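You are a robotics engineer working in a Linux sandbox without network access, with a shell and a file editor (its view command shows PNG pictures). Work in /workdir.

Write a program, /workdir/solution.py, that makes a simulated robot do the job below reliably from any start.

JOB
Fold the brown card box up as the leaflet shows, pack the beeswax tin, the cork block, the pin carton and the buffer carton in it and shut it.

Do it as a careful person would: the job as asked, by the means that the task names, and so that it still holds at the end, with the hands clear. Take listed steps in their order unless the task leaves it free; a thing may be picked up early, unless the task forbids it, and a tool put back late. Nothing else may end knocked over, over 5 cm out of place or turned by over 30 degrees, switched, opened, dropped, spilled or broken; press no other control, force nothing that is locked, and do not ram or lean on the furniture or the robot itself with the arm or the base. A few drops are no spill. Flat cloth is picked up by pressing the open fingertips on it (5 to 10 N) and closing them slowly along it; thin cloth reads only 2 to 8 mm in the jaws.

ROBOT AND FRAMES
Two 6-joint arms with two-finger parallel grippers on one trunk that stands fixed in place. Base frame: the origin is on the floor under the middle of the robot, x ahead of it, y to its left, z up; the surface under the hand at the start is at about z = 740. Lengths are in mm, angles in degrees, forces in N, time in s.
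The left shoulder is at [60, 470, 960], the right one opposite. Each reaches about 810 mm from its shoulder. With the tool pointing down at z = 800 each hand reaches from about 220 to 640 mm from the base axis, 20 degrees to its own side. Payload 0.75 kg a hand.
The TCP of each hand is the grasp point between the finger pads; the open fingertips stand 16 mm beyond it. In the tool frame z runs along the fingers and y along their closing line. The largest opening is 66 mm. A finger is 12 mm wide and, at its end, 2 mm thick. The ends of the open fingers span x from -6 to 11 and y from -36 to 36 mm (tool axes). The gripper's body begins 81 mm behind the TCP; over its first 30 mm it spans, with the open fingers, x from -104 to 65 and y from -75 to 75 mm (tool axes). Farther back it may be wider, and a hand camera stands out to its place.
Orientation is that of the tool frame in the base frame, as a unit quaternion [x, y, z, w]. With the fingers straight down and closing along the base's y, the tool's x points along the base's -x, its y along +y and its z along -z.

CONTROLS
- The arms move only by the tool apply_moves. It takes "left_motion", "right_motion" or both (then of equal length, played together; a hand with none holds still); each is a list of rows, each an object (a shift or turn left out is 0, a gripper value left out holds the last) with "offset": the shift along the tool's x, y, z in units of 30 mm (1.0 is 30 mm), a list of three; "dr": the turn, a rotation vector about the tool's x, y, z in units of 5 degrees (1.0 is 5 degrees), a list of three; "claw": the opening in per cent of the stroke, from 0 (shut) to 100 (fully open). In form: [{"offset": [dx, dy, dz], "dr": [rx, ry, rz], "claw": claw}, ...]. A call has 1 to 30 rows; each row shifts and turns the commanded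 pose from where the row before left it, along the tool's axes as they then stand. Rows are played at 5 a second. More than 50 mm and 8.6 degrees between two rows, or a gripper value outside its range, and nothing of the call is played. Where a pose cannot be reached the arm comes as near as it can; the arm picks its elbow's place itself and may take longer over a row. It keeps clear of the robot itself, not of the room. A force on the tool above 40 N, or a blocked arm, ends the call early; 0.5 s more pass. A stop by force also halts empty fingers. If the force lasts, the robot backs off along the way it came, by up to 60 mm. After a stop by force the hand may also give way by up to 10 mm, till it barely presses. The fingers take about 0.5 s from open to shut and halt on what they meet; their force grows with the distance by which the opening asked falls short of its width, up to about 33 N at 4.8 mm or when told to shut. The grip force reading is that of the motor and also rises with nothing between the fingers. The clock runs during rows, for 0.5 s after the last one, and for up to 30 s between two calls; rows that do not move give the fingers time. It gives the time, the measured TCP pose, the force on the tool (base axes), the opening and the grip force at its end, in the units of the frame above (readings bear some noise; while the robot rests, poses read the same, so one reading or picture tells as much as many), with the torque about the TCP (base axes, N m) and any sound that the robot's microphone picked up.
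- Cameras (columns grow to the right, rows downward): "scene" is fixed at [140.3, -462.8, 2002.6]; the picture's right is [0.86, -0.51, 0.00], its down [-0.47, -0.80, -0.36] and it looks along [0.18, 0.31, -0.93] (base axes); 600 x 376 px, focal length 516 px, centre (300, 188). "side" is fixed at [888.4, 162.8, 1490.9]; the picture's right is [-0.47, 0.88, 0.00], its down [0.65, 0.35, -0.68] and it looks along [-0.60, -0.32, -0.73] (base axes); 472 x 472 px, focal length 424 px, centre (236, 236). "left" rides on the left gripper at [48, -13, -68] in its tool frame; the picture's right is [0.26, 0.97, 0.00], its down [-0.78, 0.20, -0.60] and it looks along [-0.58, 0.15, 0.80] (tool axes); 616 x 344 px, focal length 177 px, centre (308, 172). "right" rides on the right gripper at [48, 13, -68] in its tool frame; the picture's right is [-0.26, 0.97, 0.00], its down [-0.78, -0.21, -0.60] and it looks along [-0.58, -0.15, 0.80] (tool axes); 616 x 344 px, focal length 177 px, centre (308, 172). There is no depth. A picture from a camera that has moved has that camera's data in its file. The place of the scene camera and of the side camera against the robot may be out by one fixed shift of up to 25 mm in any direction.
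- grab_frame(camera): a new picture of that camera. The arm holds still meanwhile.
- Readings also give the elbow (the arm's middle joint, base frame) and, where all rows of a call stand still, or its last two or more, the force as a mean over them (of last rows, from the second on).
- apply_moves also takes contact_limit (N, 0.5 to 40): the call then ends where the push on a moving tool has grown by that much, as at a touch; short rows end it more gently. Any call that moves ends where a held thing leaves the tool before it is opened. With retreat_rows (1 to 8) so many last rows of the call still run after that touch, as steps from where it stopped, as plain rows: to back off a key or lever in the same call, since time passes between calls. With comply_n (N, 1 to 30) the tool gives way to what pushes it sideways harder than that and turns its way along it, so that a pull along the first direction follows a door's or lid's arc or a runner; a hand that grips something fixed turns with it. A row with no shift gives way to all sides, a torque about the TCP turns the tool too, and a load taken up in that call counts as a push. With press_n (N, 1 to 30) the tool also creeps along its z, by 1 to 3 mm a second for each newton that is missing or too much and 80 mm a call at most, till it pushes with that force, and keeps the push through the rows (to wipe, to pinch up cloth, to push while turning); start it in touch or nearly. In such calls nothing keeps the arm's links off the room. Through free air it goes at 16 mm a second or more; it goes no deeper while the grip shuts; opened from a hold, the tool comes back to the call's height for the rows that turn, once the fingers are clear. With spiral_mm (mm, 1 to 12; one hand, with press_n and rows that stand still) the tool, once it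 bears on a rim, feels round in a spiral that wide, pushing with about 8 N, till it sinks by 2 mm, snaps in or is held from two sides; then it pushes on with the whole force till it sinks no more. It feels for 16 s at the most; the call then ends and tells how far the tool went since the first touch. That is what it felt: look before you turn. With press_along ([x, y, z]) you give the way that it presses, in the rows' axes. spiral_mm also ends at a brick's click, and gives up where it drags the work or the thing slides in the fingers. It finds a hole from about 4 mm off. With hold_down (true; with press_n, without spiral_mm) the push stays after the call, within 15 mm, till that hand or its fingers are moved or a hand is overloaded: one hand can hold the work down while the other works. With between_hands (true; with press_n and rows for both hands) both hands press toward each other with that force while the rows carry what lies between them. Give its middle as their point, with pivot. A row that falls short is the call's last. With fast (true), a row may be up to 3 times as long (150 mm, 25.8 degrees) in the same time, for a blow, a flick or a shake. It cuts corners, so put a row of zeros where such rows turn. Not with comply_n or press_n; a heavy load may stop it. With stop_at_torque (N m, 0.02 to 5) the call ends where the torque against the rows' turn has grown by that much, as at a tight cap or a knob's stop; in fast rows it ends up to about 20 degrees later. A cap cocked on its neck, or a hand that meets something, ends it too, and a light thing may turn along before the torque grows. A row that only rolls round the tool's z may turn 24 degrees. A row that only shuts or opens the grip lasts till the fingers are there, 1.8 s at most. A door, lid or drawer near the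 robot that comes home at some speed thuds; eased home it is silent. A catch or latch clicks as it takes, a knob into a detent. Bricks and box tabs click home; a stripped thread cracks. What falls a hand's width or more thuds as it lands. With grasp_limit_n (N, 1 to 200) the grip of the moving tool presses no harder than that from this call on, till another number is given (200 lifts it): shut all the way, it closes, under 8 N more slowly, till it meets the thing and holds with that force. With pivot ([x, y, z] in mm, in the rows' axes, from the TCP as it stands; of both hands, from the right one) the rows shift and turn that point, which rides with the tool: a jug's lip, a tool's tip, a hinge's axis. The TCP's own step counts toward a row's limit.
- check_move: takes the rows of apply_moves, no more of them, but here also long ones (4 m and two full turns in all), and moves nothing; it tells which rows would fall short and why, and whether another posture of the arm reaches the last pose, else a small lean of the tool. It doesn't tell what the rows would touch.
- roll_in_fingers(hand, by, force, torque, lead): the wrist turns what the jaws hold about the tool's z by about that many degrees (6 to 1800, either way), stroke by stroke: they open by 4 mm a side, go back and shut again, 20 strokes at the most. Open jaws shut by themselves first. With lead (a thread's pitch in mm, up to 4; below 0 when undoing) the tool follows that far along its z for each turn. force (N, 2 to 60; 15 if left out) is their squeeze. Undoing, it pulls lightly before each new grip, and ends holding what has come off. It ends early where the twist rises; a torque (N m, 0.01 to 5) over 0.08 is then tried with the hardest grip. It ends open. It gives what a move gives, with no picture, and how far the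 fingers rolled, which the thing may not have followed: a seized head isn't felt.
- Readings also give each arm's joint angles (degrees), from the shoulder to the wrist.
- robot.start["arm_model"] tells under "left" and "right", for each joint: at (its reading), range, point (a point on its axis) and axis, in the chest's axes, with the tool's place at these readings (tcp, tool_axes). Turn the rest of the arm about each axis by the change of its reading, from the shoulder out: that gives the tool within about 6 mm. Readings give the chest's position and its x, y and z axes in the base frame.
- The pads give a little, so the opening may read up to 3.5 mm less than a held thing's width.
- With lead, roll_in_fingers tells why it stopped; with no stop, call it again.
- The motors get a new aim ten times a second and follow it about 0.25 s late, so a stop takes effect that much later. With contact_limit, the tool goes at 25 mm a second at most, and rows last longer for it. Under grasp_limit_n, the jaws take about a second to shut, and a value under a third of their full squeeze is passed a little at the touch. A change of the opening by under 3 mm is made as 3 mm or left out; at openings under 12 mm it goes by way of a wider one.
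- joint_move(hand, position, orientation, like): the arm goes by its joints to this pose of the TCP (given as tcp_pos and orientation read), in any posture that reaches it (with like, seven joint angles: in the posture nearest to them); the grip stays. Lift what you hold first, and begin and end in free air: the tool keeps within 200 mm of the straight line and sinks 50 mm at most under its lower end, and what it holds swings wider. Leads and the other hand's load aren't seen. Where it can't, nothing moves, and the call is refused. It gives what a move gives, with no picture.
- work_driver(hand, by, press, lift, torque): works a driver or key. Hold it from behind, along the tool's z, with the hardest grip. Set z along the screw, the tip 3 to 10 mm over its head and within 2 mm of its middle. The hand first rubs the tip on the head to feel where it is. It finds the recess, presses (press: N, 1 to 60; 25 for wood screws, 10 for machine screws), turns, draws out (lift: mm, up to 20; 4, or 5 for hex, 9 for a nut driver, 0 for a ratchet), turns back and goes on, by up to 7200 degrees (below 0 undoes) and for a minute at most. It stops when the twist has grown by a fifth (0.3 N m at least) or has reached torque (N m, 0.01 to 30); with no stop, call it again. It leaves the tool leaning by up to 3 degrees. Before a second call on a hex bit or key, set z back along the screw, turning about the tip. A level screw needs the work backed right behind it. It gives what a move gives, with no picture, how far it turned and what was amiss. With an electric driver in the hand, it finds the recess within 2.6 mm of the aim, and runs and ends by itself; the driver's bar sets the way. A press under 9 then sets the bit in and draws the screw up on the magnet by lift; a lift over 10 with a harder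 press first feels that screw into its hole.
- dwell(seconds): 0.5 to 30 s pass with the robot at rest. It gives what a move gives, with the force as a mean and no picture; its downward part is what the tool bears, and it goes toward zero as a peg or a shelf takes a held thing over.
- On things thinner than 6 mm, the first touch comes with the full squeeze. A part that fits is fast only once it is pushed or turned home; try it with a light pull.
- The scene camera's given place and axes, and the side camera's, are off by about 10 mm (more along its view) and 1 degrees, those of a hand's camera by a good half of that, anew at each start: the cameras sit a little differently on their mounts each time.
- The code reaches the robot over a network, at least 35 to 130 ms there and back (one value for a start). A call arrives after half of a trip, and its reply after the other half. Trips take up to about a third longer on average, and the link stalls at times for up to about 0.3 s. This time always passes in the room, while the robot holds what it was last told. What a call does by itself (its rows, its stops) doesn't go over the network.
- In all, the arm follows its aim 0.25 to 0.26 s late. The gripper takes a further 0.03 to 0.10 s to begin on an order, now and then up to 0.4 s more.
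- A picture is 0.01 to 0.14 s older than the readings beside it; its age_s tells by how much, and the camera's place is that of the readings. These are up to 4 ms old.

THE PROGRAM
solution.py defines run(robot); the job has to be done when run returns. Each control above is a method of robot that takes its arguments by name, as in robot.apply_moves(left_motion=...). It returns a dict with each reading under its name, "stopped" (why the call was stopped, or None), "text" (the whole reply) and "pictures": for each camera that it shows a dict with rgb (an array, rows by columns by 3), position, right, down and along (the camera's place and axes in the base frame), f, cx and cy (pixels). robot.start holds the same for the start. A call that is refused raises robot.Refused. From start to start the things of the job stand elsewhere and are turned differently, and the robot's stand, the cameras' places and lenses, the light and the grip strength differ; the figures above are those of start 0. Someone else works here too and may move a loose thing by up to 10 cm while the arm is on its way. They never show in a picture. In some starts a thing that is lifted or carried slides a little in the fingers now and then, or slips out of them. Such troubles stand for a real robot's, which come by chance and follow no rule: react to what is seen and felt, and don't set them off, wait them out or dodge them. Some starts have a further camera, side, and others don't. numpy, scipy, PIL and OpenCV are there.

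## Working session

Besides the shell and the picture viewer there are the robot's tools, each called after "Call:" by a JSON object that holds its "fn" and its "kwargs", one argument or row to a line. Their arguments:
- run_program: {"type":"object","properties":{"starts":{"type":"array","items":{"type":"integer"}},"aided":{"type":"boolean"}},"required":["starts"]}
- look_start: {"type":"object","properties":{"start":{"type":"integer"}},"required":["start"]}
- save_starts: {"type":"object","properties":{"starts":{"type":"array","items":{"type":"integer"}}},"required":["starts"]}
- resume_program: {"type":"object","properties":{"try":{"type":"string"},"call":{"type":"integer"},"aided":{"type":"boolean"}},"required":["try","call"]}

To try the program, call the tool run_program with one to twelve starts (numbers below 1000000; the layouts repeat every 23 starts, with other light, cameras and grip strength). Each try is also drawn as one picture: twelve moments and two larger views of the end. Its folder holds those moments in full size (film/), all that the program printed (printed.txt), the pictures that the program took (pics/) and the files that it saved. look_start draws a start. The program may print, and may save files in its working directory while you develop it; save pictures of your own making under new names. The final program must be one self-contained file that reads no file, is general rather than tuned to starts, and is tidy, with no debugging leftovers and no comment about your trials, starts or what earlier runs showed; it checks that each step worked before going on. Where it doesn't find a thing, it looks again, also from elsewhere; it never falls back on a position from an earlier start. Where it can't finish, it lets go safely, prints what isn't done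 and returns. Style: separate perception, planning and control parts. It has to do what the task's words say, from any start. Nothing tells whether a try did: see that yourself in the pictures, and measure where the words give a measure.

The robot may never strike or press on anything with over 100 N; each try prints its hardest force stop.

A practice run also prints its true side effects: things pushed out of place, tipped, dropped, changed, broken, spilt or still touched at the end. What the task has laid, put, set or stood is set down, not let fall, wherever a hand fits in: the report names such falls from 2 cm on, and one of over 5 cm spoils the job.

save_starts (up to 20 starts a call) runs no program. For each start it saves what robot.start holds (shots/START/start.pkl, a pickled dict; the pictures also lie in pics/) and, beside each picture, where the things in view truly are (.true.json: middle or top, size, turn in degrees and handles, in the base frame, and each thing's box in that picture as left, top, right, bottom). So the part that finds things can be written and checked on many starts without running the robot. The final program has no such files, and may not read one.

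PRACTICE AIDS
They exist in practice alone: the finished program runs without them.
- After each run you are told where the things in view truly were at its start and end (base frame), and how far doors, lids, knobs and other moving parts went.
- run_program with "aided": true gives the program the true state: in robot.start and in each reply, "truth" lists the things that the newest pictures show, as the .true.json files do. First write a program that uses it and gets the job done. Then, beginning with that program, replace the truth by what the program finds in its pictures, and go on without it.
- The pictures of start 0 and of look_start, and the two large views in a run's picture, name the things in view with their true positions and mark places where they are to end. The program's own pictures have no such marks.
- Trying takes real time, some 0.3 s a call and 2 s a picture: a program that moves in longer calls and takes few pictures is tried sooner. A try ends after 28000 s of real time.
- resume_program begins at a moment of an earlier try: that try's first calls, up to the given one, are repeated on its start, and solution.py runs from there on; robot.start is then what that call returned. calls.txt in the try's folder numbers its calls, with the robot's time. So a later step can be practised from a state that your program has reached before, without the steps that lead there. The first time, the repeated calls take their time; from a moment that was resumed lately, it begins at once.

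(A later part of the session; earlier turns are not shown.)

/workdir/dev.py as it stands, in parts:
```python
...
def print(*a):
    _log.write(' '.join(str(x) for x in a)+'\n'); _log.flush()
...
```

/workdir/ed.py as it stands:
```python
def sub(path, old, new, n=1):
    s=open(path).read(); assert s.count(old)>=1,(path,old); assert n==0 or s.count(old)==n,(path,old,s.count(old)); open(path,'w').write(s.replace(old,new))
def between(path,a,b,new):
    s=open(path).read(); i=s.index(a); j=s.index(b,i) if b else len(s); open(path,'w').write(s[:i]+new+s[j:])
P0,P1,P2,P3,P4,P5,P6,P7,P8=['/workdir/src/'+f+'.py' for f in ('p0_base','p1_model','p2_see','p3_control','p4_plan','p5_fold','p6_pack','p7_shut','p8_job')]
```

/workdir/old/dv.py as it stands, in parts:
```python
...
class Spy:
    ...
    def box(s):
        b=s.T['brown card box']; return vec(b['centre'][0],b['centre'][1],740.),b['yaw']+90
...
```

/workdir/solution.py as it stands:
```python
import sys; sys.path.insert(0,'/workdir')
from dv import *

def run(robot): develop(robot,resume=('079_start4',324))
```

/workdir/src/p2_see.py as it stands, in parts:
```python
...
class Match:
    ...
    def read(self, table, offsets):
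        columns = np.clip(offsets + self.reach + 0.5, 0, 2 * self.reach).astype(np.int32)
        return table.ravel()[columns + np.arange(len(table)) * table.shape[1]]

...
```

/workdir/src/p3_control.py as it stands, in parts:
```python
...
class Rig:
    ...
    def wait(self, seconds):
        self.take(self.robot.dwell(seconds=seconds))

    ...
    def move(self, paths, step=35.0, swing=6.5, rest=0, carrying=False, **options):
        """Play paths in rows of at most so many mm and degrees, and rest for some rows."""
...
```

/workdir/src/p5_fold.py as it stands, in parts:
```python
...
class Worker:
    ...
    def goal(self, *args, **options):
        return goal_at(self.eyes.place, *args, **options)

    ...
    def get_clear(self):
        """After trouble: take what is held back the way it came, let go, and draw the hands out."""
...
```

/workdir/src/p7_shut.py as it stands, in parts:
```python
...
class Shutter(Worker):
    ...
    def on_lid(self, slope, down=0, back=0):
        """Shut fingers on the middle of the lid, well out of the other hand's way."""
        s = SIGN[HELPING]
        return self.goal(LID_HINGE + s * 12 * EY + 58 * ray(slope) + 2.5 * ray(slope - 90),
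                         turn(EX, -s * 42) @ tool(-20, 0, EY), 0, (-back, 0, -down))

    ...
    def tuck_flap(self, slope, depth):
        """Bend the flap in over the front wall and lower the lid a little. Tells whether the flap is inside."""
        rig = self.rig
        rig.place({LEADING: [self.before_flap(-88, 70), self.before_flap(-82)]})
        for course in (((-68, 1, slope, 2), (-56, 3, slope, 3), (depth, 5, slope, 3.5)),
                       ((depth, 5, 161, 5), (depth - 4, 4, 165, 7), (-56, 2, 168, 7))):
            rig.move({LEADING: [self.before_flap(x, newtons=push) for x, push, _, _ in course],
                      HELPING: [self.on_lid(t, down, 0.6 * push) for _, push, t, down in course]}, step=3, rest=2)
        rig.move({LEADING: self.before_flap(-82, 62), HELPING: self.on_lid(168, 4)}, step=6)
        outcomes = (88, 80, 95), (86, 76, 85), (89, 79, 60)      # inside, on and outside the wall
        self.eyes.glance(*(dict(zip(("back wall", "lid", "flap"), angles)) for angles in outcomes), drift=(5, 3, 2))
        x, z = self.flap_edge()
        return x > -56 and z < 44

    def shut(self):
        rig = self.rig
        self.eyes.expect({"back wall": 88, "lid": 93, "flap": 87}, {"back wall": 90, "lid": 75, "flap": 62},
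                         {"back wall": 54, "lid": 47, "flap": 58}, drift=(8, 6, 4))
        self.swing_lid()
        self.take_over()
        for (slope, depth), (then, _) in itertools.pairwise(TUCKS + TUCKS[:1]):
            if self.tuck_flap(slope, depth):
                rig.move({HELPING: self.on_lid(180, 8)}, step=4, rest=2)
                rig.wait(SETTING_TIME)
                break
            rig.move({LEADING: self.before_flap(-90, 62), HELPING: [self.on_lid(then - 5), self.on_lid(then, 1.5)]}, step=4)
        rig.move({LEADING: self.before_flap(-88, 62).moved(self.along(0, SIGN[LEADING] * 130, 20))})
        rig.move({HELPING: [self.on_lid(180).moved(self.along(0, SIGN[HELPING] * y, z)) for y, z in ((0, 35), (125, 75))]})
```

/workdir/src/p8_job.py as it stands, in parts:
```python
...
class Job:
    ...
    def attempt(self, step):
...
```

```bash
cd /workdir && cat src/p2_see.py
```

```text
from p1_model import *

# ----------------------------------------------------------------------------
# Perception: pictures
# ----------------------------------------------------------------------------

NEUTRAL = 0.25      # edge strength that speaks neither for nor against a fit
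PIECE = 14.0        # pixels of an edge that are judged together
STEP, BAND, FLUTES = range(3)   # how an edge shows: sharp, as a crease in flat card, or as a cut across the flutes


def blur(image, sigma):
    return cv2.GaussianBlur(image, (0, 0), sigma)


def disc(radius):
    return cv2.getStructuringElement(cv2.MORPH_ELLIPSE, (2 * radius + 1, 2 * radius + 1))


def large_parts(mask, least):
    _, labels, stats, _ = cv2.connectedComponentsWithStats(mask.astype(np.uint8))
    return (stats[labels, cv2.CC_STAT_AREA] >= least) & (labels > 0)


class View:
    """A picture and the camera that took it."""

    def __init__(self, picture):
        self.rgb = np.asarray(picture["rgb"])
        self.position = np.array(picture["position"], float)
        axes = np.array([picture[key] for key in ("right", "down", "along")])
        self.axes = Rotation.from_matrix(axes.T).as_matrix()
        self.f = picture["f"]
        self.centre = vec(picture["cx"], picture["cy"]) - 0.5
        self.size = np.array(self.rgb.shape[1::-1])
        self.planes = colour_planes(self.rgb)

    def moved(self, shift, rot, pivot):
        """The same picture from a camera that is turned about a pivot and shifted."""
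        view = copy.copy(self)
        view.position = pivot + shift + rot @ (self.position - pivot)
        view.axes = rot @ self.axes
        return view

    def local(self, points):
        return (points - self.position) @ self.axes

    def pixels(self, local):
        return self.centre + self.f * local[..., :2] / np.maximum(local[..., 2:], 5)

    def project(self, points):
        return self.pixels(self.local(points))

    def from_above(self, centre, half, z, cell):
        """Points of a level rectangle, their colours, and where those show no robot."""
        xs, ys = (np.arange(c - h, c + h, cell) for c, h in zip(centre, half))
        points = np.stack(np.meshgrid(xs, ys, [z]), -1)[:, :, 0]
        pixels = self.project(points).astype(np.float32)
        colours = cv2.remap(self.rgb, pixels, None, cv2.INTER_LINEAR).astype(np.float32)
        return points, colours, cv2.remap(self.planes[..., 3], pixels, None, cv2.INTER_LINEAR) > 0.5


def robot_mask(rgb):
    """The black and grey parts of the robot."""
    smooth = blur(rgb.astype(np.float32), 1.0)
    value = smooth.max(2) / np.percentile(smooth[..., 0], 90)
    grey = smooth[..., 2] > 0.78 * smooth[..., 0]
    dark = ((value < 0.24) | (grey & (value < 0.46))).astype(np.uint8)
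    core = cv2.morphologyEx(dark, cv2.MORPH_OPEN, disc(3))
    robot = large_parts(core, 900).astype(np.uint8)
    for _ in range(4):
        robot = cv2.dilate(robot, disc(2)) & dark
    return cv2.dilate(robot, disc(2)) > 0


def colour_planes(rgb):
    """Lightness, a tint that is lower on card than on wood, warmth, and what is not robot."""
    red, green, blue = cv2.split(np.log(blur(rgb.astype(np.float32), 0.5) + 10))
    free = ~robot_mask(rgb)
    return np.dstack([(red + green + blue) / 3, red - 1.7 * green + 0.7 * blue, red - blue,
                      free.astype(np.float32)])


def finger_corner(rgb, near, toward):
    """The pixel of a dark fingertip that lies farthest in a direction."""
    u, v = np.round(near).astype(int) - 30
    patch = cv2.resize(rgb[v:v + 60, u:u + 60, 0], None, fx=4, fy=4, interpolation=cv2.INTER_CUBIC)
    dark = patch <= np.percentile(patch, [5, 70]).mean()
    _, labels, stats, _ = cv2.connectedComponentsWithStats(dark.astype(np.uint8))
    pixels = np.argwhere(labels == 1 + stats[1:, cv2.CC_STAT_AREA].argmax())[:, ::-1]
    return (pixels[(pixels @ toward).argmax()] + 0.5) / 4 - 0.5 + [u, v]


def colour_masks(colours):
    """Where a picture of the table shows each colour, after the wood's usual one."""
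    red, green, blue = cv2.split(np.log(blur(colours, 0.7) + 10))
    warmth, greenness = red - blue, green - red
    wooden = (warmth > 0.15) & (red > 4.4)
    wood = np.median(warmth[wooden]) if wooden.any() else 0.5
    masks = {"yellow": (green - 0.65 * red - 0.35 * blue > 0.1) & (warmth > 0.25) & (greenness < 0.15),
             "blue": (warmth < -0.35) & (blue - green > 0.1),
             "green": (greenness > 0.22) & (green - blue > 0.08)}
    masks["brown"] = (warmth > 0.55 * wood) & ~masks["yellow"]
    masks["white"] = (warmth < 0.5 * wood) & (green > np.percentile(green, 80) - 0.12)
    return masks


def obstacles(view):
    """Points on the rims of what stands on the table besides the card."""
    points, colours, free = view.from_above((470, -50), (270, 400), TABLE + BOARD / 2, 3.0)
    other = (~colour_masks(colours)["brown"] & free).astype(np.uint8)
    other = large_parts(cv2.morphologyEx(other, cv2.MORPH_OPEN, disc(2)), 250).astype(np.uint8)
    return points[other > cv2.erode(other, disc(1))]


def item_guesses(view, item, centre, half):
    """Likely places and headings of an item, by its colour and shape; the best first."""
    cell = 2.0
    points, colours, free = view.from_above(centre, half, TABLE + BOARD + ITEM_HEIGHT, cell)
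    masks = colour_masks(colours)
    coloured = (masks[item.colour] & free).astype(np.float32)
    around = np.where(free, coloured, 0.5 * (item.colour == "brown")).astype(np.float32)
    filling = (masks["white"] & free).astype(np.float32)
    grid = cell * np.stack(np.meshgrid(*2 * [np.arange(-25, 26)]), -1).reshape(-1, 2)
    headings, scores = np.arange(0, 10 if item.round else 180, 10), []

    def share(mask, region):
        return cv2.filter2D(mask, -1, (region / region.sum()).reshape(51, 51), borderType=cv2.BORDER_REPLICATE)

    for heading in headings:
        local = grid @ turn(EZ, heading)[:2, :2]
        top, near, far = (inside(item.outline + m * np.sign(item.outline) * (0.7 if item.round else 1), local)
                          for m in (0, 6, 13))
        if item.colour in ("blue", "green"):
            label = inside(item.label, local)
            score = 0.8 * share(coloured, top & ~label) + 0.2 * share(filling, label)
        else:
            score = share(coloured, top)
        scores.append(score - share(around, far & ~near))
    best, heading = np.max(scores, 0), headings[np.argmax(scores, 0)]
    peaks = np.argwhere((best == cv2.dilate(best, disc(10))) & (best > 0.25))
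    peaks = sorted(map(tuple, peaks), key=lambda p: -best[p])[:3]
    return [vec(*points[p][:2], heading[p]) for p in peaks]


# ----------------------------------------------------------------------------
# Perception: fitting the edges of a model to pictures
# ----------------------------------------------------------------------------

@dataclass
class Edges:
    """Pieces of the edges of a model, and how the unknowns move them."""
    points: np.ndarray
    along: np.ndarray
    kinds: np.ndarray
    weights: np.ndarray
    parts: np.ndarray
    motion: np.ndarray = None   # by piece, axis and unknown

    @classmethod
    def of_lines(cls, lines, view):
        """Cut lines (start, end, kind, weight, part) into pieces."""
        starts, ends, kinds, weights, parts = map(np.array, zip(*lines))
        distance = np.linalg.norm((starts + ends) / 2 - view.position, axis=1)
        length = np.minimum(PIECE * distance / view.f, 25)
        counts = (np.linalg.norm(ends - starts, axis=1) / length).astype(int) + 1
        line = np.repeat(np.arange(len(lines)), counts)
        along = ((ends - starts) / counts[:, None])[line]
        steps = np.concatenate([np.arange(count) + 0.5 for count in counts])
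        return cls(starts[line] + steps[:, None] * along, along, kinds[line], weights[line], parts[line])

    def take(self, chosen):
        return Edges(*(values[chosen] for values in vars(self).values()))


def swing(points, pivot, axis):
    """Motion of points for each degree of a turn."""
    return np.radians(np.cross(axis, points - pivot))


def slides(points, pivot):
    """Motion of points with a thing's x, y and heading."""
    return [np.tile(EX, (len(points), 1)), np.tile(EY, (len(points), 1)), swing(points, pivot, EZ)]


def inside(outline, points):
    """Which points lie in a convex outline."""
    sides = np.roll(outline, -1, 0) - outline
    offsets = points[:, None, :2] - outline
    turns = sides[:, 0] * offsets[..., 1] - sides[:, 1] * offsets[..., 0]
    return (turns > 0).all(1) | (turns < 0).all(1)


def unhidden(edges, frames, view):
    """Which pieces no panel of the box hides."""
    seen = np.ones(len(edges.points), bool)
    for name, (rot, shift) in frames.items():
        local, eye = (edges.points - shift) @ rot, (view.position - shift) @ rot
        height, eye_height = local[:, 2] - CARD / 2, eye[2] - CARD / 2
        behind = (height * np.sign(eye_height) < -1.2) & (edges.parts != name)
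        share = (height / (height - eye_height + 1e-9))[behind, None]
        seen[behind] &= ~inside(PANELS[name].outline, local[behind] + share * (eye - local[behind]))
    return seen


def box_edges(box, view):
    """Visible edges of the box, moved by its x, y and heading and by each crease."""
    frames = box.frames()
    eyes = {name: (view.position - shift) @ rot for name, (rot, shift) in frames.items()}
    lines = []

    def add(name, start, end, kind=STEP, weight=1.0):
        rot, shift = frames[name]
        lines.append((rot @ start + shift, rot @ end + shift, kind, weight, name))

    for name, start, end, outward in CUTS:
        sight = eyes[name] - np.append((start + end) / 2, 0)
        face = CARD * view.f * (sight[:2] @ outward) / (sight @ sight)      # pixels that the cut is wide
        if face > 0.8 and abs(outward[1]) > 0.6:
            add(name, np.append(start, CARD / 2), np.append(end, CARD / 2), FLUTES, min(face, 2.5))
        for z, in_view in ((CARD, eyes[name][2] > CARD), (0, eyes[name][2] < 0)):
            if in_view or face > 0:
                add(name, np.append(start, z), np.append(end, z))
    for name, (start, end) in CREASES.items():
        panel, angle = PANELS[name], box.angles[name]
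        corner = CARD / 2 * (EZ + np.tan(np.radians(min(angle, 110) / 2)) * panel.out)
        side = 1 if min(eyes[name][2], eyes[panel.parent][2]) > CARD else -0.7
        add(name, start + side * corner, end + side * corner, BAND if angle < 15 else STEP)
    edges = Edges.of_lines(lines, view)
    motion = slides(edges.points, box.origin)
    for name in CREASES:
        (rot, shift), panel = frames[name], PANELS[name]
        carried = np.isin(edges.parts, beyond(name)) - float(box.root in beyond(name))
        motion.append(carried[:, None] * swing(edges.points, rot @ panel.hinge + shift, rot @ panel.axis))
    return replace(edges, motion=np.stack(motion, -1)).take(unhidden(edges, frames, view))


def item_edges(name, place, box, view):
    """Visible edges of an item, moved by its x, y, heading and the height of its top."""
    item, rot, top = ITEMS[name], turn(EZ, place[2]), place[[0, 1, 3]]
    lines = []
    for outline in (item.outline, item.label):
        corners = np.insert(outline, 2, 0, axis=1) @ rot.T + top if outline is not None else []
        for start, end in zip(corners, np.roll(corners, -1, 0)):
            if outline is item.label or not item.round:
                lines.append((start, end, STEP, 1.0, name))
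            if outline is item.outline and (view.position - start) @ np.cross(end - start, EZ) > 0:
                lines.append((start - ITEM_HEIGHT * EZ, end - ITEM_HEIGHT * EZ, STEP, 1.0, name))
    edges = Edges.of_lines(lines, view)
    motion = slides(edges.points, top) + [np.tile(EZ, (len(edges.points), 1))]
    return replace(edges, motion=np.stack(motion, -1)).take(unhidden(edges, box.frames(), view))


def smooth(profiles, sigma, order=0):
    return gaussian_filter1d(profiles, sigma, axis=1, order=order, mode="nearest")


def step_strength(light, tint, warmth):
    """How much of a sharp edge there is along each profile (0 to 1)."""
    trust = np.clip(np.exp(light) / 130, 0, 1)
    slope = np.sqrt(np.gradient(light, axis=1) ** 2 + (6 * trust * smooth(tint, 1.3, 1)) ** 2
                    + (0.7 * trust * smooth(warmth, 0.8, 1)) ** 2)
    around = smooth(slope, 4)
    peak = np.maximum(slope - 0.85 * around, 0)
    return peak / (peak + 0.008 + 0.35 * around)


def band_strength(light, tint, widths):
    """How much of a soft dark band of a given width there is along each profile."""
    depth = np.zeros_like(light)
    sigmas = vec(1.2, 2.0, 3.2)
    nearest = np.abs(np.log(sigmas / widths[:, None])).argmin(1)
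    for i, sigma in enumerate(sigmas):
        level = smooth((light - 1.5 * tint)[nearest == i], 0.6 * sigma)
        away = int(2.2 * sigma + 0.5)
        sides = np.roll(level, away, 1) - level, np.roll(level, -away, 1) - level
        depth[nearest == i] = np.maximum(np.minimum(*sides) + 0.3 * np.maximum(*sides), 0)
    return depth ** 2 / (depth ** 2 + 0.045 ** 2)


def flute_strength(strips):
    """How much of a narrow dashed line there is across each strip of lightness."""
    ripple = np.abs(np.diff(strips, axis=1)).mean(1)
    peak = np.maximum(ripple - smooth(ripple, 4), 0)
    return peak ** 2 / (peak ** 2 + 0.035 ** 2)


def crowding(pixels, normals, length, fluted):
    """How many pieces like it lie on each piece in the picture, itself included."""
    offsets = pixels[None] - pixels[:, None]
    across = np.einsum("nka,na->nk", offsets, normals)
    along = np.sqrt(np.maximum((offsets ** 2).sum(2) - across ** 2, 0))
    overlap = np.exp(-across ** 2 / 3) * np.clip(1 - 2 * along / (length + length.T), 0, 1)
    return (overlap * (np.abs(normals @ normals.T) > 0.95) * (fluted == fluted[:, None])).sum(1).clip(1)


def profiles(view, edges, reach):
    """For each piece in view: part, weight, motion across itself, and what lies across it."""
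    pixels = view.project(edges.points)
    chosen = ((pixels > -reach / 2) & (pixels < view.size + reach / 2)).all(1)
    chosen &= view.local(edges.points)[:, 2] > 25
    chosen[0] = True
    edges, pixels = edges.take(chosen), pixels[chosen]
    local = view.local(edges.points)
    piece = view.project(edges.points + edges.along / 2) - view.project(edges.points - edges.along / 2)
    length = np.linalg.norm(piece, axis=1, keepdims=True) + 1e-9
    normals = piece[:, ::-1] * [1, -1] / length
    moved = view.pixels(local + 0.01 * edges.motion.transpose(2, 0, 1) @ view.axes)
    flow = 100 * np.einsum("kna,na->nk", moved - pixels, normals)

    stretch = np.linspace(-0.44, 0.44, 9)[:, None] * (piece / length * np.clip(length, 7, 2 * PIECE))[:, None]
    across = np.arange(-reach - 8, reach + 9)[:, None] * normals[:, None]
    grid = (pixels[:, None, None] + stretch[:, :, None] + across[:, None]).astype(np.float32)
    strips = cv2.remap(view.planes, grid.reshape(-1, grid.shape[2], 2), None, cv2.INTER_LINEAR)
    strips = strips.reshape(*grid.shape[:3], 4)
    light, tint, warmth, free = np.moveaxis(strips.mean(1), -1, 0)
    bands = band_strength(light, tint, 1.5 * view.f / np.maximum(local[:, 2], 25))
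    strength = np.choose(edges.kinds[:, None], [step_strength(light, tint, warmth), bands, flute_strength(strips[..., 0])])
    seen = smooth(free, 1.0) > 0.99
    weights = edges.weights * np.minimum(length[:, 0] / PIECE, 1.3) / crowding(pixels, normals, length, edges.kinds == FLUTES)
    return edges.parts, weights, flow, (strength * seen)[:, 8:-8], seen[:, 8:-8]


class Match:
    """The edges of a model laid over pictures, with what these show across each piece."""

    def __init__(self, scenes, reach):
        self.scenes, self.reach = scenes, reach
        self.parts, self.weights, self.flow, self.strength, self.seen = map(
            np.concatenate, zip(*(profiles(view, edges, reach) for view, edges in scenes)))
        self.gain = (maximum_filter1d(self.strength, 2, axis=1) - NEUTRAL) * self.seen

    def read(self, table, offsets):
        columns = np.clip(offsets + self.reach + 0.5, 0, 2 * self.reach).astype(np.int32)
        return table.ravel()[columns + np.arange(len(table)) * table.shape[1]]

    def pull(self, sigma):
        """For each place on a profile: where the edge near it lies, and how sure that is."""
        peaks = self.strength ** 3
        mass = smooth(peaks, sigma) + 1e-9
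        places = smooth(peaks * np.arange(-self.reach, self.reach + 1), sigma) / mass
        return places, mass / (mass + 0.06 / sigma)

    def search(self, start, sigmas, tries, rng):
        """Values of the unknowns, in units of their doubt, that fit best; the best first."""
        _, spans, ways = np.linalg.svd(self.flow * np.sqrt(self.weights)[:, None], full_matrices=False)
        ways = ways[:max(3, np.count_nonzero(spans > 1))].T
        flow, prior = self.flow @ ways, start @ ways
        pairs = (flow[:, :, None] * flow[:, None]).reshape(len(flow), -1)
        steps = 1.2 * rng.standard_normal((tries, len(prior))) - prior
        steps[0] = 0
        for sigma in sigmas:
            places, certainty = self.pull(sigma)
            for _ in range(3):
                offsets = steps @ flow.T
                weights = self.read(certainty, offsets) * self.weights / (sigma ** 2 + 1)
                known = (weights @ pairs).reshape(-1, len(prior), len(prior)) + np.eye(len(prior))
                wanted = (weights * self.read(places, offsets)) @ flow - prior
                steps = np.linalg.solve(known, wanted[..., None])[..., 0]
            worth = self.read(self.gain, steps @ flow.T) @ self.weights - 0.5 * ((steps + prior) ** 2).sum(1)
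            steps = steps[np.argsort(-worth)[:max(len(steps) // 2, 1)]]
        best = steps[:1]
        for step in steps:
            if len(best) < 4 and np.abs((best - step) @ flow.T).max(1).min() > 5:
                best = np.vstack([best, step])
        return (best + prior) @ ways.T

    def worth(self):
        return self.gain[:, self.reach] @ self.weights

    def known(self):
        """Information that the pictures give about the unknowns."""
        weights = self.pull(1.0)[1][:, self.reach] * self.weights / 4
        return self.flow.T @ (self.flow * weights[:, None])

    def support(self, parts=None):
        """Mean edge strength on some parts, and the number of their pieces in view."""
        weights = self.weights * self.seen[:, self.reach]
        if parts is not None:
            weights = weights * np.isin(self.parts, parts)
        return weights @ self.gain[:, self.reach] / (weights.sum() + 1e-6) + NEUTRAL, weights.sum()


# ----------------------------------------------------------------------------
# Perception: one estimate of the cameras, the arms' true angles and the things
# ----------------------------------------------------------------------------

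JOINT_DOUBT = vec(1.0, 0.6, 0.6, 2.5, 1.8, 2.5)
HAND_MOUNT_DOUBT = vec(4, 4, 8, 0.5, 0.5, 0.5)
SCENE_MOUNT_DOUBT = vec(15, 15, 25, 1, 1, 1)
SLACK_DOUBT = vec(0.9, 0.9, 0.9, 0.3, 0.3, 0.3)     # of a hand's pose, anew in each picture
FINGER_CORNER = vec(7.6, 33.8, 0.3)                 # of an open finger, from between the tips


class Belief:
    """Named groups of unknowns: their expected values, and the covariance of all."""

    def __init__(self, sizes, root):
        ends = np.cumsum(list(sizes.values()))
        self.slots = {name: np.arange(end - size, end) for (name, size), end in zip(sizes.items(), ends)}
        self.mean, self.cov, self.root = np.zeros(ends[-1]), 1e-4 * np.eye(ends[-1]), root

    def __getitem__(self, name):
        return self.mean[self.slots[name]]

    def shifted(self, step=0.0):
        other = copy.copy(self)
        other.mean, other.cov = self.mean + step, self.cov.copy()
        return other

    def set(self, name, mean, doubt):
        slots = self.slots[name]
        self.cov[slots] = self.cov[:, slots] = 0
        self.mean[slots], self.cov[slots, slots] = mean, np.square(doubt)

    def loosen(self, name, doubt):
        self.cov[self.slots[name], self.slots[name]] += np.square(doubt)

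    def slopes(self, function):
        """Change of function(belief) with each unknown."""
        steps = 1e-3 * np.eye(len(self.mean))
        return 1e3 * (np.array([function(self.shifted(step)) for step in steps]) - function(self)).T

    def measure(self, function, seen, doubt):
        """Take in a measured value of function(belief), unless it is far from the expected one."""
        slopes, miss = self.slopes(function), seen - function(self)
        inverse = np.linalg.inv(slopes @ self.cov @ slopes.T + doubt ** 2 * np.eye(len(miss)))
        if miss @ inverse @ miss < 25:
            gain = self.cov @ slopes.T @ inverse
            self.mean, self.cov = self.mean + gain @ miss, self.cov - gain @ slopes @ self.cov

    @property
    def latched(self):
        return self["wall top"][0] + self["inner wall"][0] > 160

    @property
    def box(self):
        x, y, heading = self["box"]
        return Box(vec(x, y, TABLE), heading, {name: self[name][0] for name in CREASES}, self.root)


def first_belief():
    cameras = {"scene mount": SCENE_MOUNT_DOUBT}
    for hand in HANDS:
        cameras.update({hand + " joints": JOINT_DOUBT, hand + " mount": HAND_MOUNT_DOUBT,
                        hand + " slack": SLACK_DOUBT})
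    belief = Belief({**dict.fromkeys(cameras, 6), "box": 3, **dict.fromkeys(CREASES, 1),
                     **dict.fromkeys(ITEMS, 4)}, "base")
    for name, doubt in cameras.items():
        belief.set(name, 0, doubt)
    return belief


class Shot:
    """A picture, with the joint angles at which a hand's camera took it."""

    def __init__(self, camera, picture, chain=None, q=None):
        self.camera, self.given, self.chain, self.q = camera, View(picture), chain, q
        self.read = chain.forward(q) if chain else None
        self.slopes = None

    def mounted(self, belief):
        view, mount = self.given, belief[self.camera + " mount"]
        return view.moved(view.axes @ mount[:3], spin(view.axes @ np.radians(mount[3:])), view.position)

    def view(self, belief):
        """The picture with the camera where it is believed to have been."""
        if not self.chain:
            return self.mounted(belief)
        tip, rot, _ = self.chain.forward(self.q + np.radians(belief[self.camera + " joints"]))
        slack = belief[self.camera + " slack"]
        return self.mounted(belief).moved(tip - self.read[0] + slack[:3],
                                          spin(np.radians(slack[3:])) @ rot @ self.read[1].T, self.read[0])

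    def scene(self, belief, things):
        """The view, and the edges of the things with their motion against it for all unknowns."""
        view, box, found = self.view(belief), belief.box, []
        if self.slopes is None:
            self.slopes = belief.slopes(
                lambda b: (lambda v: np.r_[v.position, rotvec_of(v.axes @ view.axes.T)])(self.view(b)))
        for thing in things:
            edges = box_edges(box, view) if thing == "box" else item_edges(thing, belief[thing], box, view)
            names = ["box", *CREASES] if thing == "box" else [thing]
            motion = -self.slopes[:3] - np.cross(self.slopes[3:].T, (edges.points - view.position)[:, None]).swapaxes(1, 2)
            motion[..., np.concatenate([belief.slots[name] for name in names])] = edges.motion
            found.append(vars(replace(edges, motion=motion)).values())
        return view, Edges(*map(np.concatenate, zip(*found)))

    def finger_corners(self, belief):
        tip, rot, _ = self.read
        corners = FINGER_CORNER * [(1, -SIGN[self.camera], 1), (1, SIGN[self.camera], 1)]
        return self.mounted(belief).project(tip + corners @ rot.T).ravel()

    def find_finger_corners(self, belief):
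        ways = np.array([(1, -1), (-0.2, -1)]) * [SIGN[self.camera], 1]
        expected = self.finger_corners(belief).reshape(2, 2)
        return np.concatenate([finger_corner(self.given.rgb, near, way) for near, way in zip(expected, ways)])


@dataclass
class Fit:
    belief: Belief
    worth: float
    match: Match


def fit_edges(prior, shots, things, tries=400, reach=60):
    """The belief that is left when the edges of the things are fitted to the shots."""
    prior, rng = prior.shifted(), np.random.default_rng(0)
    for hand in HANDS:
        prior.set(hand + " slack", 0, SLACK_DOUBT)
    root = np.linalg.cholesky(prior.cov + 1e-6 * np.eye(len(prior.mean)))

    def match_at(units, reach):
        scenes = [shot.scene(prior.shifted(root @ units), things) for shot in shots]
        return Match([(view, replace(edges, motion=edges.motion @ root)) for view, edges in scenes], reach)

    fits, none = [], np.zeros(len(root))
    for units in match_at(none, reach).search(none, (7, 4.5, 3, 2, 1.2), tries, rng):
        for near, sigmas in ((16, (3, 2, 1.2)), (8, (1.5, 1.0))):
            units = match_at(units, near).search(units, sigmas, 1, rng)[0]
        match = match_at(units, 4)
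        fits.append(Fit(prior.shifted(root @ units), match.worth() - 0.5 * units @ units, match))
    best = max(fits, key=lambda fit: fit.worth)
    best.belief.cov = root @ np.linalg.solve(best.match.known() + np.eye(len(root)), root.T)
    return best


def best_fit(priors, shots, things, **options):
    return max((fit_edges(prior, shots, things, **options) for prior in priors), key=lambda fit: fit.worth)


def find_box(belief, shots, centre, half):
    """Look for the box, folded as believed, anywhere in a range of x, y and heading."""
    ranked, rng = [], np.random.default_rng(0)
    steps = vec(50, 50, 12)
    for place in itertools.product(*(c + s * np.arange(-(h // s), h // s + 1) for c, h, s in zip(centre, half, steps))):
        guess = belief.shifted()
        guess.mean[guess.slots["box"]] = place
        root = np.eye(len(guess.mean))[:, guess.slots["box"]] * steps / 2

        def match_at(units, reach):
            scenes = [shot.scene(guess.shifted(root @ units), ["box"]) for shot in shots]
            return Match([(view, replace(edges, motion=edges.motion @ root)) for view, edges in scenes], reach)

        units = match_at(np.zeros(3), 30).search(np.zeros(3), (4, 2.5, 1.5), 60, rng)[0]
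        guess.set("box", place + units * steps / 2, (6, 6, 2))
        ranked.append((match_at(np.zeros(3), 4).worth(), guess))
    ranked.sort(key=lambda entry: -entry[0])
    return best_fit([guess for _, guess in ranked[:6]], shots, ["box"], tries=100)


def find_item(belief, shot, name, centre, half):
    """Look for an item anywhere in a range of x and y. Gives None if nothing is like it."""
    for place in item_guesses(shot.view(belief), ITEMS[name], centre, half):
        prior = belief.shifted()
        prior.set(name, [*place, TABLE + BOARD + ITEM_HEIGHT], (3, 3, 0.1 if ITEMS[name].round else 6, 2))
        return fit_edges(prior, [shot], [name], tries=100, reach=24)
    return None
```

Call:
{"fn": "resume_program", "kwargs": {
  "try": "079_start4",
  "call": 324,
  "aided": true
}}

```text
start 4: the program crashed; ended at 958 s after 0 calls; force stops 0; side effects: none; picture: runs/083_start4/film.png
truly, at the start (base frame, mm): brown card box middle [364.0, -168.0, 741.0], turned -88.0 degrees; beeswax tin middle [420.0, 192.0, 758.0], turned -60.0 degrees; brown card box inside top [365.0, -168.0, 743.0], turned -88.0 degrees; cork block middle [348.0, 151.0, 758.0], turned -52.0 degrees; pin carton middle [507.0, -416.0, 758.0], turned 18.0 degrees; buffer carton middle [539.0, -493.0, 758.0], turned 29.0 degrees; brown card box left side middle [359.0, -40.0, 741.0], turned to 0.0 degrees (shut 90.0, open 0.0); brown card box left front ear middle [273.0, -44.0, 741.0], turned to -0.0 degrees (shut 90.0, open 0.0); brown card box left back ear middle [441.0, -37.0, 741.0], turned to 0.0 degrees (shut 90.0, open 0.0); finish goods board middle [379.0, 168.0, 744.0], turned -60.0 degrees; brown card box left lid wing middle [523.0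, -44.0, 741.0], turned to 0.0 degrees (shut 90.0, open 0.0); brown card box front wall middle [280.0, -172.0, 741.0], turned to -0.0 degrees (shut 90.0, open 0.0); brown card box back wall middle [447.0, -165.0, 741.0], turned to -0.0 degrees (shut 90.0, open 0.0); brown card box wall top middle [256.0, -172.0, 741.0], turned to -0.0 degrees (shut 90.0, open 0.0); brown card box inner wall middle [231.0, -173.0, 741.0], turned to -0.0 degrees (shut 90.0, open 0.0); brown card box right side middle [369.0, -296.0, 741.0], turned to 0.0 degrees (shut 90.0, open 0.0)
truly, at the end (base frame, mm): brown card box middle [278.0, -105.0, 741.0], turned -94.0 degrees; beeswax tin middle [420.0, 192.0, 758.0], turned -60.0 degrees; brown card box inside top [280.0, -105.0, 743.0], turned -94.0 degrees; cork block middle [348.0, 151.0, 758.0], turned -52.0 degrees; pin carton middle [507.0, -416.0, 758.0], turned 18.0 degrees; buffer carton middle [539.0, -493.0, 758.0], turned 29.0 degrees; brown card box right lid wing middle [405.0, -212.0, 816.0], turned to 103.4 degrees (shut 90.0, open 0.0); brown card box left lid wing middle [418.0, -12.0, 816.0], turned to 90.9 degrees (shut 90.0, open 0.0); brown card box right back ear middle [332.0, -191.0, 763.0], turned to 87.0 degrees (shut 90.0, open 0.0); brown card box right side middle [271.0, -211.0, 763.0], turned to 90.5 degrees (shut 90.0, open 0.0); brown card box left side middle [285.0, 1.0, 763.0], turned to 90.4 degrees (shut 90.0, open 0.0); brown card box left back ear middle [342.0, -27.0, 763.0], turned to 87.4 degrees (shut 90.0, open 0.0); brown card box lid flap middle [460.0, -117.0, 853.0], turned to 64.1 degrees (shut 90.0, open 0.0); brown card box left front ear middle [225.0, -22.0, 763.0], turned to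 89.6 degrees (shut 90.0, open 0.0); brown card box right front ear middle [215.0, -180.0, 763.0], turned to 89.6 degrees (shut 90.0, open 0.0); brown card box lid middle [419.0, -114.0, 802.0], turned to 0.4 degrees (shut 90.0, open 0.0)
truly, parts that move: brown card box left side turns from 90 (shut) to 0 (open) degrees: 0 at the start, 0 to 149.8 on the way, 90.4 at the end; brown card box left front ear turns from 90 (shut) to 0 (open) degrees: -0 at the start, -42.1 to 145.7 on the way, 89.6 at the end; brown card box left back ear turns from 90 (shut) to 0 (open) degrees: 0 at the start, -42.1 to 146.2 on the way, 87.4 at the end; brown card box left lid wing turns from 90 (shut) to 0 (open) degrees: 0 at the start, 0 to 172 on the way, 90.9 at the end; brown card box front wall turns from 90 (shut) to 0 (open) degrees: -0 at the start, -0 to 90.7 on the way, 89.4 at the end; brown card box back wall turns from 90 (shut) to 0 (open) degrees: -0 at the start, -0.2 to 91.7 on the way, 37.1 at the end; brown card box wall top turns from 90 (shut) to 0 (open) degrees: -0 at the start, -0 to 98.2 on the way, 80.9 at the end; brown card box inner wall turns from 90 (shut) to 0 (open) degrees: -0 at the start, -0 to 110.4 on the way, 98.1 at the end
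Traceback (most recent call last):
  File "solution.py", line 4, in run
    def run(robot): develop(robot,resume=('079_start4',324))
                    ~~~~~~~^^^^^^^^^^^^^^^^^^^^^^^^^^^^^^^^^
  File "/workdir/dv.py", line 56, in develop
    first,arms,eyes,rest,T=pickle.loads(pickle.load(open(glob.glob('/workdir/runs/%s*/snap.pkl'%resume[0])[0],'rb'))[resume[1]])
                                        ~~~~~~~~~~~~~~~~~~~~~~~~~~~~~~~~~~~~~~~~~~~~~~~~~~~~~~~~~~~~~~~~~~~~~~~~~~~~^^^^^^^^^^^
KeyError: 324
```

```bash
cd /workdir && ./R "resume=('082_start8',395)"
```

```text
(no output)
```

Call:
{"fn": "resume_program", "kwargs": {
  "try": "082_start8",
  "call": 395,
  "aided": true
}}

```text
start 8: the program ran to its end; ended at 1186 s after 43 calls; force stops 0; side effects: none; picture: runs/084_start8/film.png
truly, at the start (base frame, mm): brown card box middle [290.0, 7.0, 741.0], turned -103.0 degrees; beeswax tin middle [427.0, 248.0, 758.0], turned -124.0 degrees; brown card box inside top [292.0, 6.0, 743.0], turned -103.0 degrees; cork block middle [358.0, 295.0, 758.0], turned -116.0 degrees; pin carton middle [461.0, -275.0, 758.0], turned -110.0 degrees; buffer carton middle [381.0, -253.0, 758.0], turned -99.0 degrees; brown card box right lid wing middle [423.0, -145.0, 741.0], turned to 0.0 degrees (shut 90.0, open 0.0); brown card box right back ear middle [341.0, -137.0, 741.0], turned to 0.0 degrees (shut 90.0, open 0.0); spare goods board middle [415.0, -263.0, 744.0], turned -105.0 degrees; brown card box right side middle [261.0, -118.0, 741.0], turned to 0.0 degrees (shut 90.0, open 0.0); brown card box lid middle [447.0, -30.0, 741.0], turned to -0.0 degrees (shut 90.0, open 0.0); brown card box back wall middle [371.0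, -12.0, 741.0], turned to -0.0 degrees (shut 90.0, open 0.0); brown card box left back ear middle [400.0, 112.0, 741.0], turned to 0.0 degrees (shut 90.0, open 0.0); brown card box left side middle [319.0, 132.0, 741.0], turned to 0.0 degrees (shut 90.0, open 0.0); finish goods board middle [387.0, 275.0, 744.0], turned -124.0 degrees; brown card box lid flap middle [519.0, -47.0, 741.0], turned to 0.0 degrees (shut 90.0, open 0.0)
truly, at the end (base frame, mm): brown card box middle [351.0, -21.0, 741.0], turned -87.0 degrees; beeswax tin middle [349.0, 48.0, 752.0], turned 180.0 degrees; brown card box inside top [353.0, -21.0, 743.0], turned -87.0 degrees; cork block middle [338.0, -14.0, 752.0], turned -90.0 degrees; buffer carton middle [343.0, -86.0, 752.0], turned -88.0 degrees; brown card box right lid wing middle [362.0, -119.0, 766.0], turned to 102.7 degrees (shut 90.0, open 0.0); brown card box right side middle [358.0, -127.0, 763.0], turned to 90.2 degrees (shut 90.0, open 0.0); brown card box left lid wing middle [351.0, 78.0, 766.0], turned to 100.6 degrees (shut 90.0, open 0.0); brown card box left side middle [345.0, 85.0, 763.0], turned to 89.9 degrees (shut 90.0, open 0.0); brown card box left back ear middle [405.0, 64.0, 763.0], turned to 89.4 degrees (shut 90.0, open 0.0); brown card box right back ear middle [414.0, -100.0, 763.0], turned to 89.4 degrees (shut 90.0, open 0.0); brown card box lid middle [358.0, -21.0, 781.0], turned to 96.0 degrees (shut 90.0, open 0.0); spare goods board middle [413.0, -261.0, 744.0], turned -105.0 degrees; brown card box wall top middle [293.0, -24.0, 785.0], turned to 87.8 degrees (shut 90.0, open 0.0); brown card box back wall middle [414.0, -17.0, 763.0], turned to 87.3 degrees (shut 90.0, open 0.0); brown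 card box inner wall middle [297.0, -24.0, 764.0], turned to 91.3 degrees (shut 90.0, open 0.0)
truly, parts that move: brown card box right lid wing turns from 90 (shut) to 0 (open) degrees: 0 at the start, 0 to 103.4 on the way, 102.7 at the end; brown card box right back ear turns from 90 (shut) to 0 (open) degrees: 0 at the start, 0 to 90 on the way, 89.4 at the end; brown card box right side turns from 90 (shut) to 0 (open) degrees: 0 at the start, 0 to 90.3 on the way, 90.2 at the end; brown card box lid turns from 90 (shut) to 0 (open) degrees: -0 at the start, -0.3 to 96 on the way, 96 at the end; brown card box back wall turns from 90 (shut) to 0 (open) degrees: -0 at the start, -0 to 90.6 on the way, 87.3 at the end; brown card box left back ear turns from 90 (shut) to 0 (open) degrees: 0 at the start, 0 to 90 on the way, 89.4 at the end; brown card box left side turns from 90 (shut) to 0 (open) degrees: 0 at the start, 0 to 90 on the way, 89.9 at the end; brown card box lid flap turns from 90 (shut) to 0 (open) degrees: 0 at the start, 0 to 108.8 on the way, 83.5 at the end
```

```bash
cd /workdir && ./L 084 20 21 | cut -c1-260
```

```text
== 20 shut the lid @ 395 t=1081 real=0 
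#396 approach:37 L(-20.6,105.4,105.5) e(-1.6,-1.1,-1.5) P(0,0,-1) w25.9 R(207.5,-45.4,162.5) e(-0.8,0.6,-3.0) P(4,4,-0)  | box=344,-22,-2 LS=90 RS=90 LFE=90 RFE=90 LBE=87 RBE=88 FW=89 WT=88 IW=91 BW=44 FLAP=61 LW=103 RW=103 beeswax=348,45,752/y174 cork=332,-14
  gl 48 0.52 183 base (346,-20,-2) off(1.6,1.7,-0.3) LBE=89(+1) RBE=89(+1) BW=45(+1) FLAP=57(-4) LW=103(+0) RW=103(-0) 
#399 pinch:50 L(-8.3,106.5,70.7) e(0.1,-0.5,1.7) P(1,-3,-2) w25.9  |  
#400 pinch:51 L(3.6,106.0,27.1) e(-1.0,-1.0,0.1) P(2,-2,-1) w25.9  |  
#401 take_hold:55 L(4.3,104.9,26.8) e(-0.2,-2.2,-0.2) P(2,-1,-3) w2.2  | box=345,-24,-2 beeswax=348,44,752/y174 cork=332,-15,752/y-95 pin=380,-31,752/y-92 buffer=331,-87,752/y-93 
#402 swing_lid:43 R(217.7,-44.3,102.5) e(-0.6,1.6,2.0) P(-1,-2,-1)  | box=344,-24,-2 BW=40 FLAP=69 cork=332,-16,752/y-95 pin=379,-31,752/y-92 
#403 swing_lid:44 R(35.2,-47.4,148.8) e(0.8,0.1,4.4) P(2,1,-9)  | box=343,-24,-3 LBE=90 RBE=90 BW=91 LID=23 FLAP=64 beeswax=348,44,752/y173 cork=330,-16,752/y-96 pin=378,-32,752/y-93 buffer=328,-87,752/y-94 
#404 let_go:65 L(-23.8,107.6,63.5) e(-0.3,0.6,0.5) P(-2,3,3) w24.0  | cork=331,-15,752/y-96 pin=378,-31,752/y-93 buffer=329,-87,752/y-94 
#405 swing_lid:46 L(-46.5,223.9,76.9) e(-1.0,-3.2,-0.1) P(-1,4,2) w24.0  |  
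#406 swing_lid:47 R(-15.0,-45.7,99.9) e(-1.8,1.9,-0.8) P(-1,-2,-3)  | box=346,-23,-3 LID=60 FLAP=61 beeswax=351,45,752/y174 cork=334,-14,752/y-95 pin=381,-30,752/y-93 buffer=332,-86,752/y-93 
#407 take_over:52 L(9.6,144.5,119.4) e(-1.4,2.5,-3.9) P(4,-2,-0)  | beeswax=350,45,752/y174 cork=333,-15,752/y-95 pin=381,-30,752/y-92 buffer=332,-87,752/y-93 
  gl 45 0.60 135 base (346,-23,-3) off(0.0,0.1,0.5) LBE=89(-1) RBE=89(-1) BW=89(-1) LID=63(+2) FLAP=60(-1) LW=102(-2) RW=103(-0) 
#410 take_over:55 L(10.3,11.3,102.8) e(-0.7,-0.7,-2.4) P(3,-3,-1)  | box=346,-24,-3 beeswax=350,44,752/y174 
#411 take_over:55 L(9.9,11.9,90.8) e(-1.1,-0.1,-0.4) P(-1,0,-2)  |  
#412 take_over:55 L(9.6,13.1,81.1) e(-1.3,1.1,-1.2) P(0,0,-2)  |  
#413 take_over:55 L(10.7,11.7,76.6) e(-0.2,-0.3,0.3) P(0,0,-1)  |  
#414 take_over:56 L(11.1,11.6,73.6) e(0.2,-0.4,0.3) P(0,0,-3)  | LID=63 
#415 take_over:58 R(-63.5,-43.2,133.9) e(0.1,1.7,0.9) P(0,-3,3)  |  
#416 take_over:59 R(-93.8,-5.8,98.8) e(-0.4,-0.2,0.0) P(2,3,-1)  |  
#417 tuck_flap:69 R(-86.9,-3.7,56.0) e(0.4,2.0,2.3) P(-1,-1,-2)  |  
#418 tuck_flap:69 R(-86.6,-3.6,54.1) e(0.7,2.1,0.4) P(0,-1,-1)  |  
#419 tuck_flap:72 L(12.5,15.6,71.3) e(1.6,3.6,-1.9) P(-4,1,-5) R(-44.8,-9.7,49.8) e(2.5,-4.1,-3.9) P(6,4,1)  | box=349,-22,1 LID=65 FLAP=109 beeswax=348,47,752/y178 cork=336,-14,752/y-92 buffer=338,-86,752/y-90 
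#420 tuck_flap:72 L(5.4,17.4,50.5) e(0.1,5.4,-8.7) P(0,-2,-3) R(-54.0,-7.6,54.0) e(7.4,-2.0,0.2) P(-2,-5,2)  | box=350,-20,4 LID=86 FLAP=94 LW=101 beeswax=347,49,752/y180 cork=337,-13,752/y-89 buffer=342,-85,752/y-88 
#421 tuck_flap:74 L(6.3,17.7,50.8) e(1.0,5.7,-8.4) P(-2,0,1) R(-87.0,-6.2,59.8) e(0.3,-0.6,-0.9) P(-2,-4,2)  | BW=89 LID=88 FLAP=92 
  gl 32 0.66 102 base (351,-18,4) off(0.9,1.6,-0.0) LBE=89(-1) RBE=89(-1) BW=96(+8) LID=80(-9) FLAP=93(+3) LW=102(+2) RW=103(+0) 
#424 shut:91 L(15.2,13.9,72.6) e(3.2,1.9,-2.4) P(-1,0,-2) R(-96.4,-5.8,60.0) e(-1.0,-0.2,-0.7) P(-3,-4,2)  | BW=87 LID=90 FLAP=89 
#425 tuck_flap:69 R(-89.1,-6.5,52.0) e(-1.7,-0.8,-1.7) P(1,4,-1)  |  
#426 tuck_flap:69 R(-87.7,-6.3,51.7) e(-0.3,-0.7,-2.0) P(1,4,-1)  |  
#427 tuck_flap:72 L(-2.1,12.5,67.6) e(-14.0,0.5,-7.4) P(1,0,-1) R(-26.2,-11.4,58.6) e(17.1,-5.7,4.9) P(1,4,-0)  |  
#428 tuck_flap:72 L(-4.2,14.2,49.2) e(-9.4,2.2,-10.0) P(2,-1,-3) R(-52.3,-6.4,57.0) e(9.1,-0.8,3.3) P(-2,-4,2)  |  
#429 tuck_flap:74 L(4.9,17.2,49.0) e(-0.3,5.2,-10.2) P(0,0,2) R(-85.0,-4.0,61.7) e(2.3,1.6,0.9) P(-2,-4,3)  | LID=92 
  gl 46 0.63 136 base (353,-18,4) off(2.6,2.0,-0.4) LBE=89(-1) RBE=89(-1) BW=91(+4) LID=87(-5) FLAP=96(+8) LW=103(+2) RW=103(+0) 
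#432 shut:88 L(6.5,13.4,43.9) e(3.0,1.4,-3.3) P(3,-3,-10)  | box=351,-20,4 LID=96 FLAP=83 beeswax=348,49,752/y180 buffer=343,-85,752/y-88 
#433 shut:89  | box=351,-21,3 beeswax=349,48,752/y180 cork=338,-14,752/y-90 buffer=343,-86,752/y-88 
#434 shut:92 R(-91.5,-135.9,81.5) e(1.8,-0.2,0.8) P(-2,-3,1)  |  
#435 shut:93 L(6.3,139.3,124.2) e(2.8,2.3,2.0) P(-3,2,2)  |  
  FIT 49 0.59 152 base (358,-19,3) off(6.7,2.3,0.4) LBE=91(+1) RBE=89(-0) BW=96(+9) LID=85(-11) FLAP=69(-15) LW=101(+0) RW=104(+1) 
== DONE @ 438
```

```bash
cd /workdir && python3 - <<'E'
from ed import *
sub(P7,"((depth, 5, 161, 5), (depth - 4, 4, 165, 7), (-56, 2, 168, 7))","((depth, 5, 161, 4), (depth - 4, 4, 165, 4.5), (-56, 2, 168, 4.5))")
sub(P7,"self.on_lid(168, 4)}","self.on_lid(168, 3)}")
sub(P7,"return x > -56 and z < 44","return x > -60 and z < 44")
sub(P7,"""                rig.move({HELPING: self.on_lid(180, 8)}, step=4, rest=2)
                rig.wait(SETTING_TIME)
""","""                self.press_home()
""")
sub(P7,"""    def shut(self):""","""    def press_home(self):
        \"\"\"Press harder and harder till the lid is level.\"\"\"
        arm = self.rig[HELPING]
        for newtons in (2, 3.5, 5, 6.5, 8, 10, 12, 15):
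            self.rig.move({HELPING: self.on_lid(180, newtons)}, step=3, rest=1)
            if arm.tip[2] < arm.goal.tip[2] + 1:
                break
        self.rig.wait(SETTING_TIME)

    def shut(self):""")
s=open(P8).read()
s+='''

def run(robot):
    job = Job(robot)
    steps = job.steps()
    for step in steps:
        try:
            job.attempt(step)
        except (Failed, robot.Refused, np.linalg.LinAlgError) as trouble:
            job.folder.get_clear()
            print(f"Stopped: {trouble}.")
            print("Not done:", "; ".join(left.name for left in (step, *steps)))
            return
        print("Done:", step.name)
    print("The box is folded, packed and shut.")
'''
open(P8,'w').write(s)
E
cat > B <<'E'
#!/bin/bash
# build the self-contained solution.py
cd /workdir && python3 - <<'P'
import glob,re
parts=[open('src/head.txt').read()]
for i,f in enumerate(sorted(glob.glob('src/p[0-8]_*.py'))):
    s=re.sub(r'^from p\d_\w+ import \*\n\n','',open(f).read())
    parts.append(s.rstrip('\n')+'\n'+('\n\n' if i<8 else ''))
open('solution.py','w').write(''.join(parts))
P
python3 -c "import ast;ast.parse(open('/workdir/solution.py').read())" && wc -l /workdir/solution.py
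E
chmod +x B; cat > src/head.txt <<'E'
"""Fold the card box as its leaflet shows, pack the four goods in it and shut it.

Model       the box as hinged panels, the goods and the arms' kinematics.
Perception  fits the edges of that model to the pictures; one belief holds the
            things' places, the creases' angles and the errors of arms and cameras.
Control     turns goals for the fingertips into rows for the soft arms.
Planning    the moves of each step, in the frame of the box.
The job     does the steps in order, and looks at what has come of each.
"""
E
./B; ./R ""
```

```text
1995 /workdir/solution.py
```

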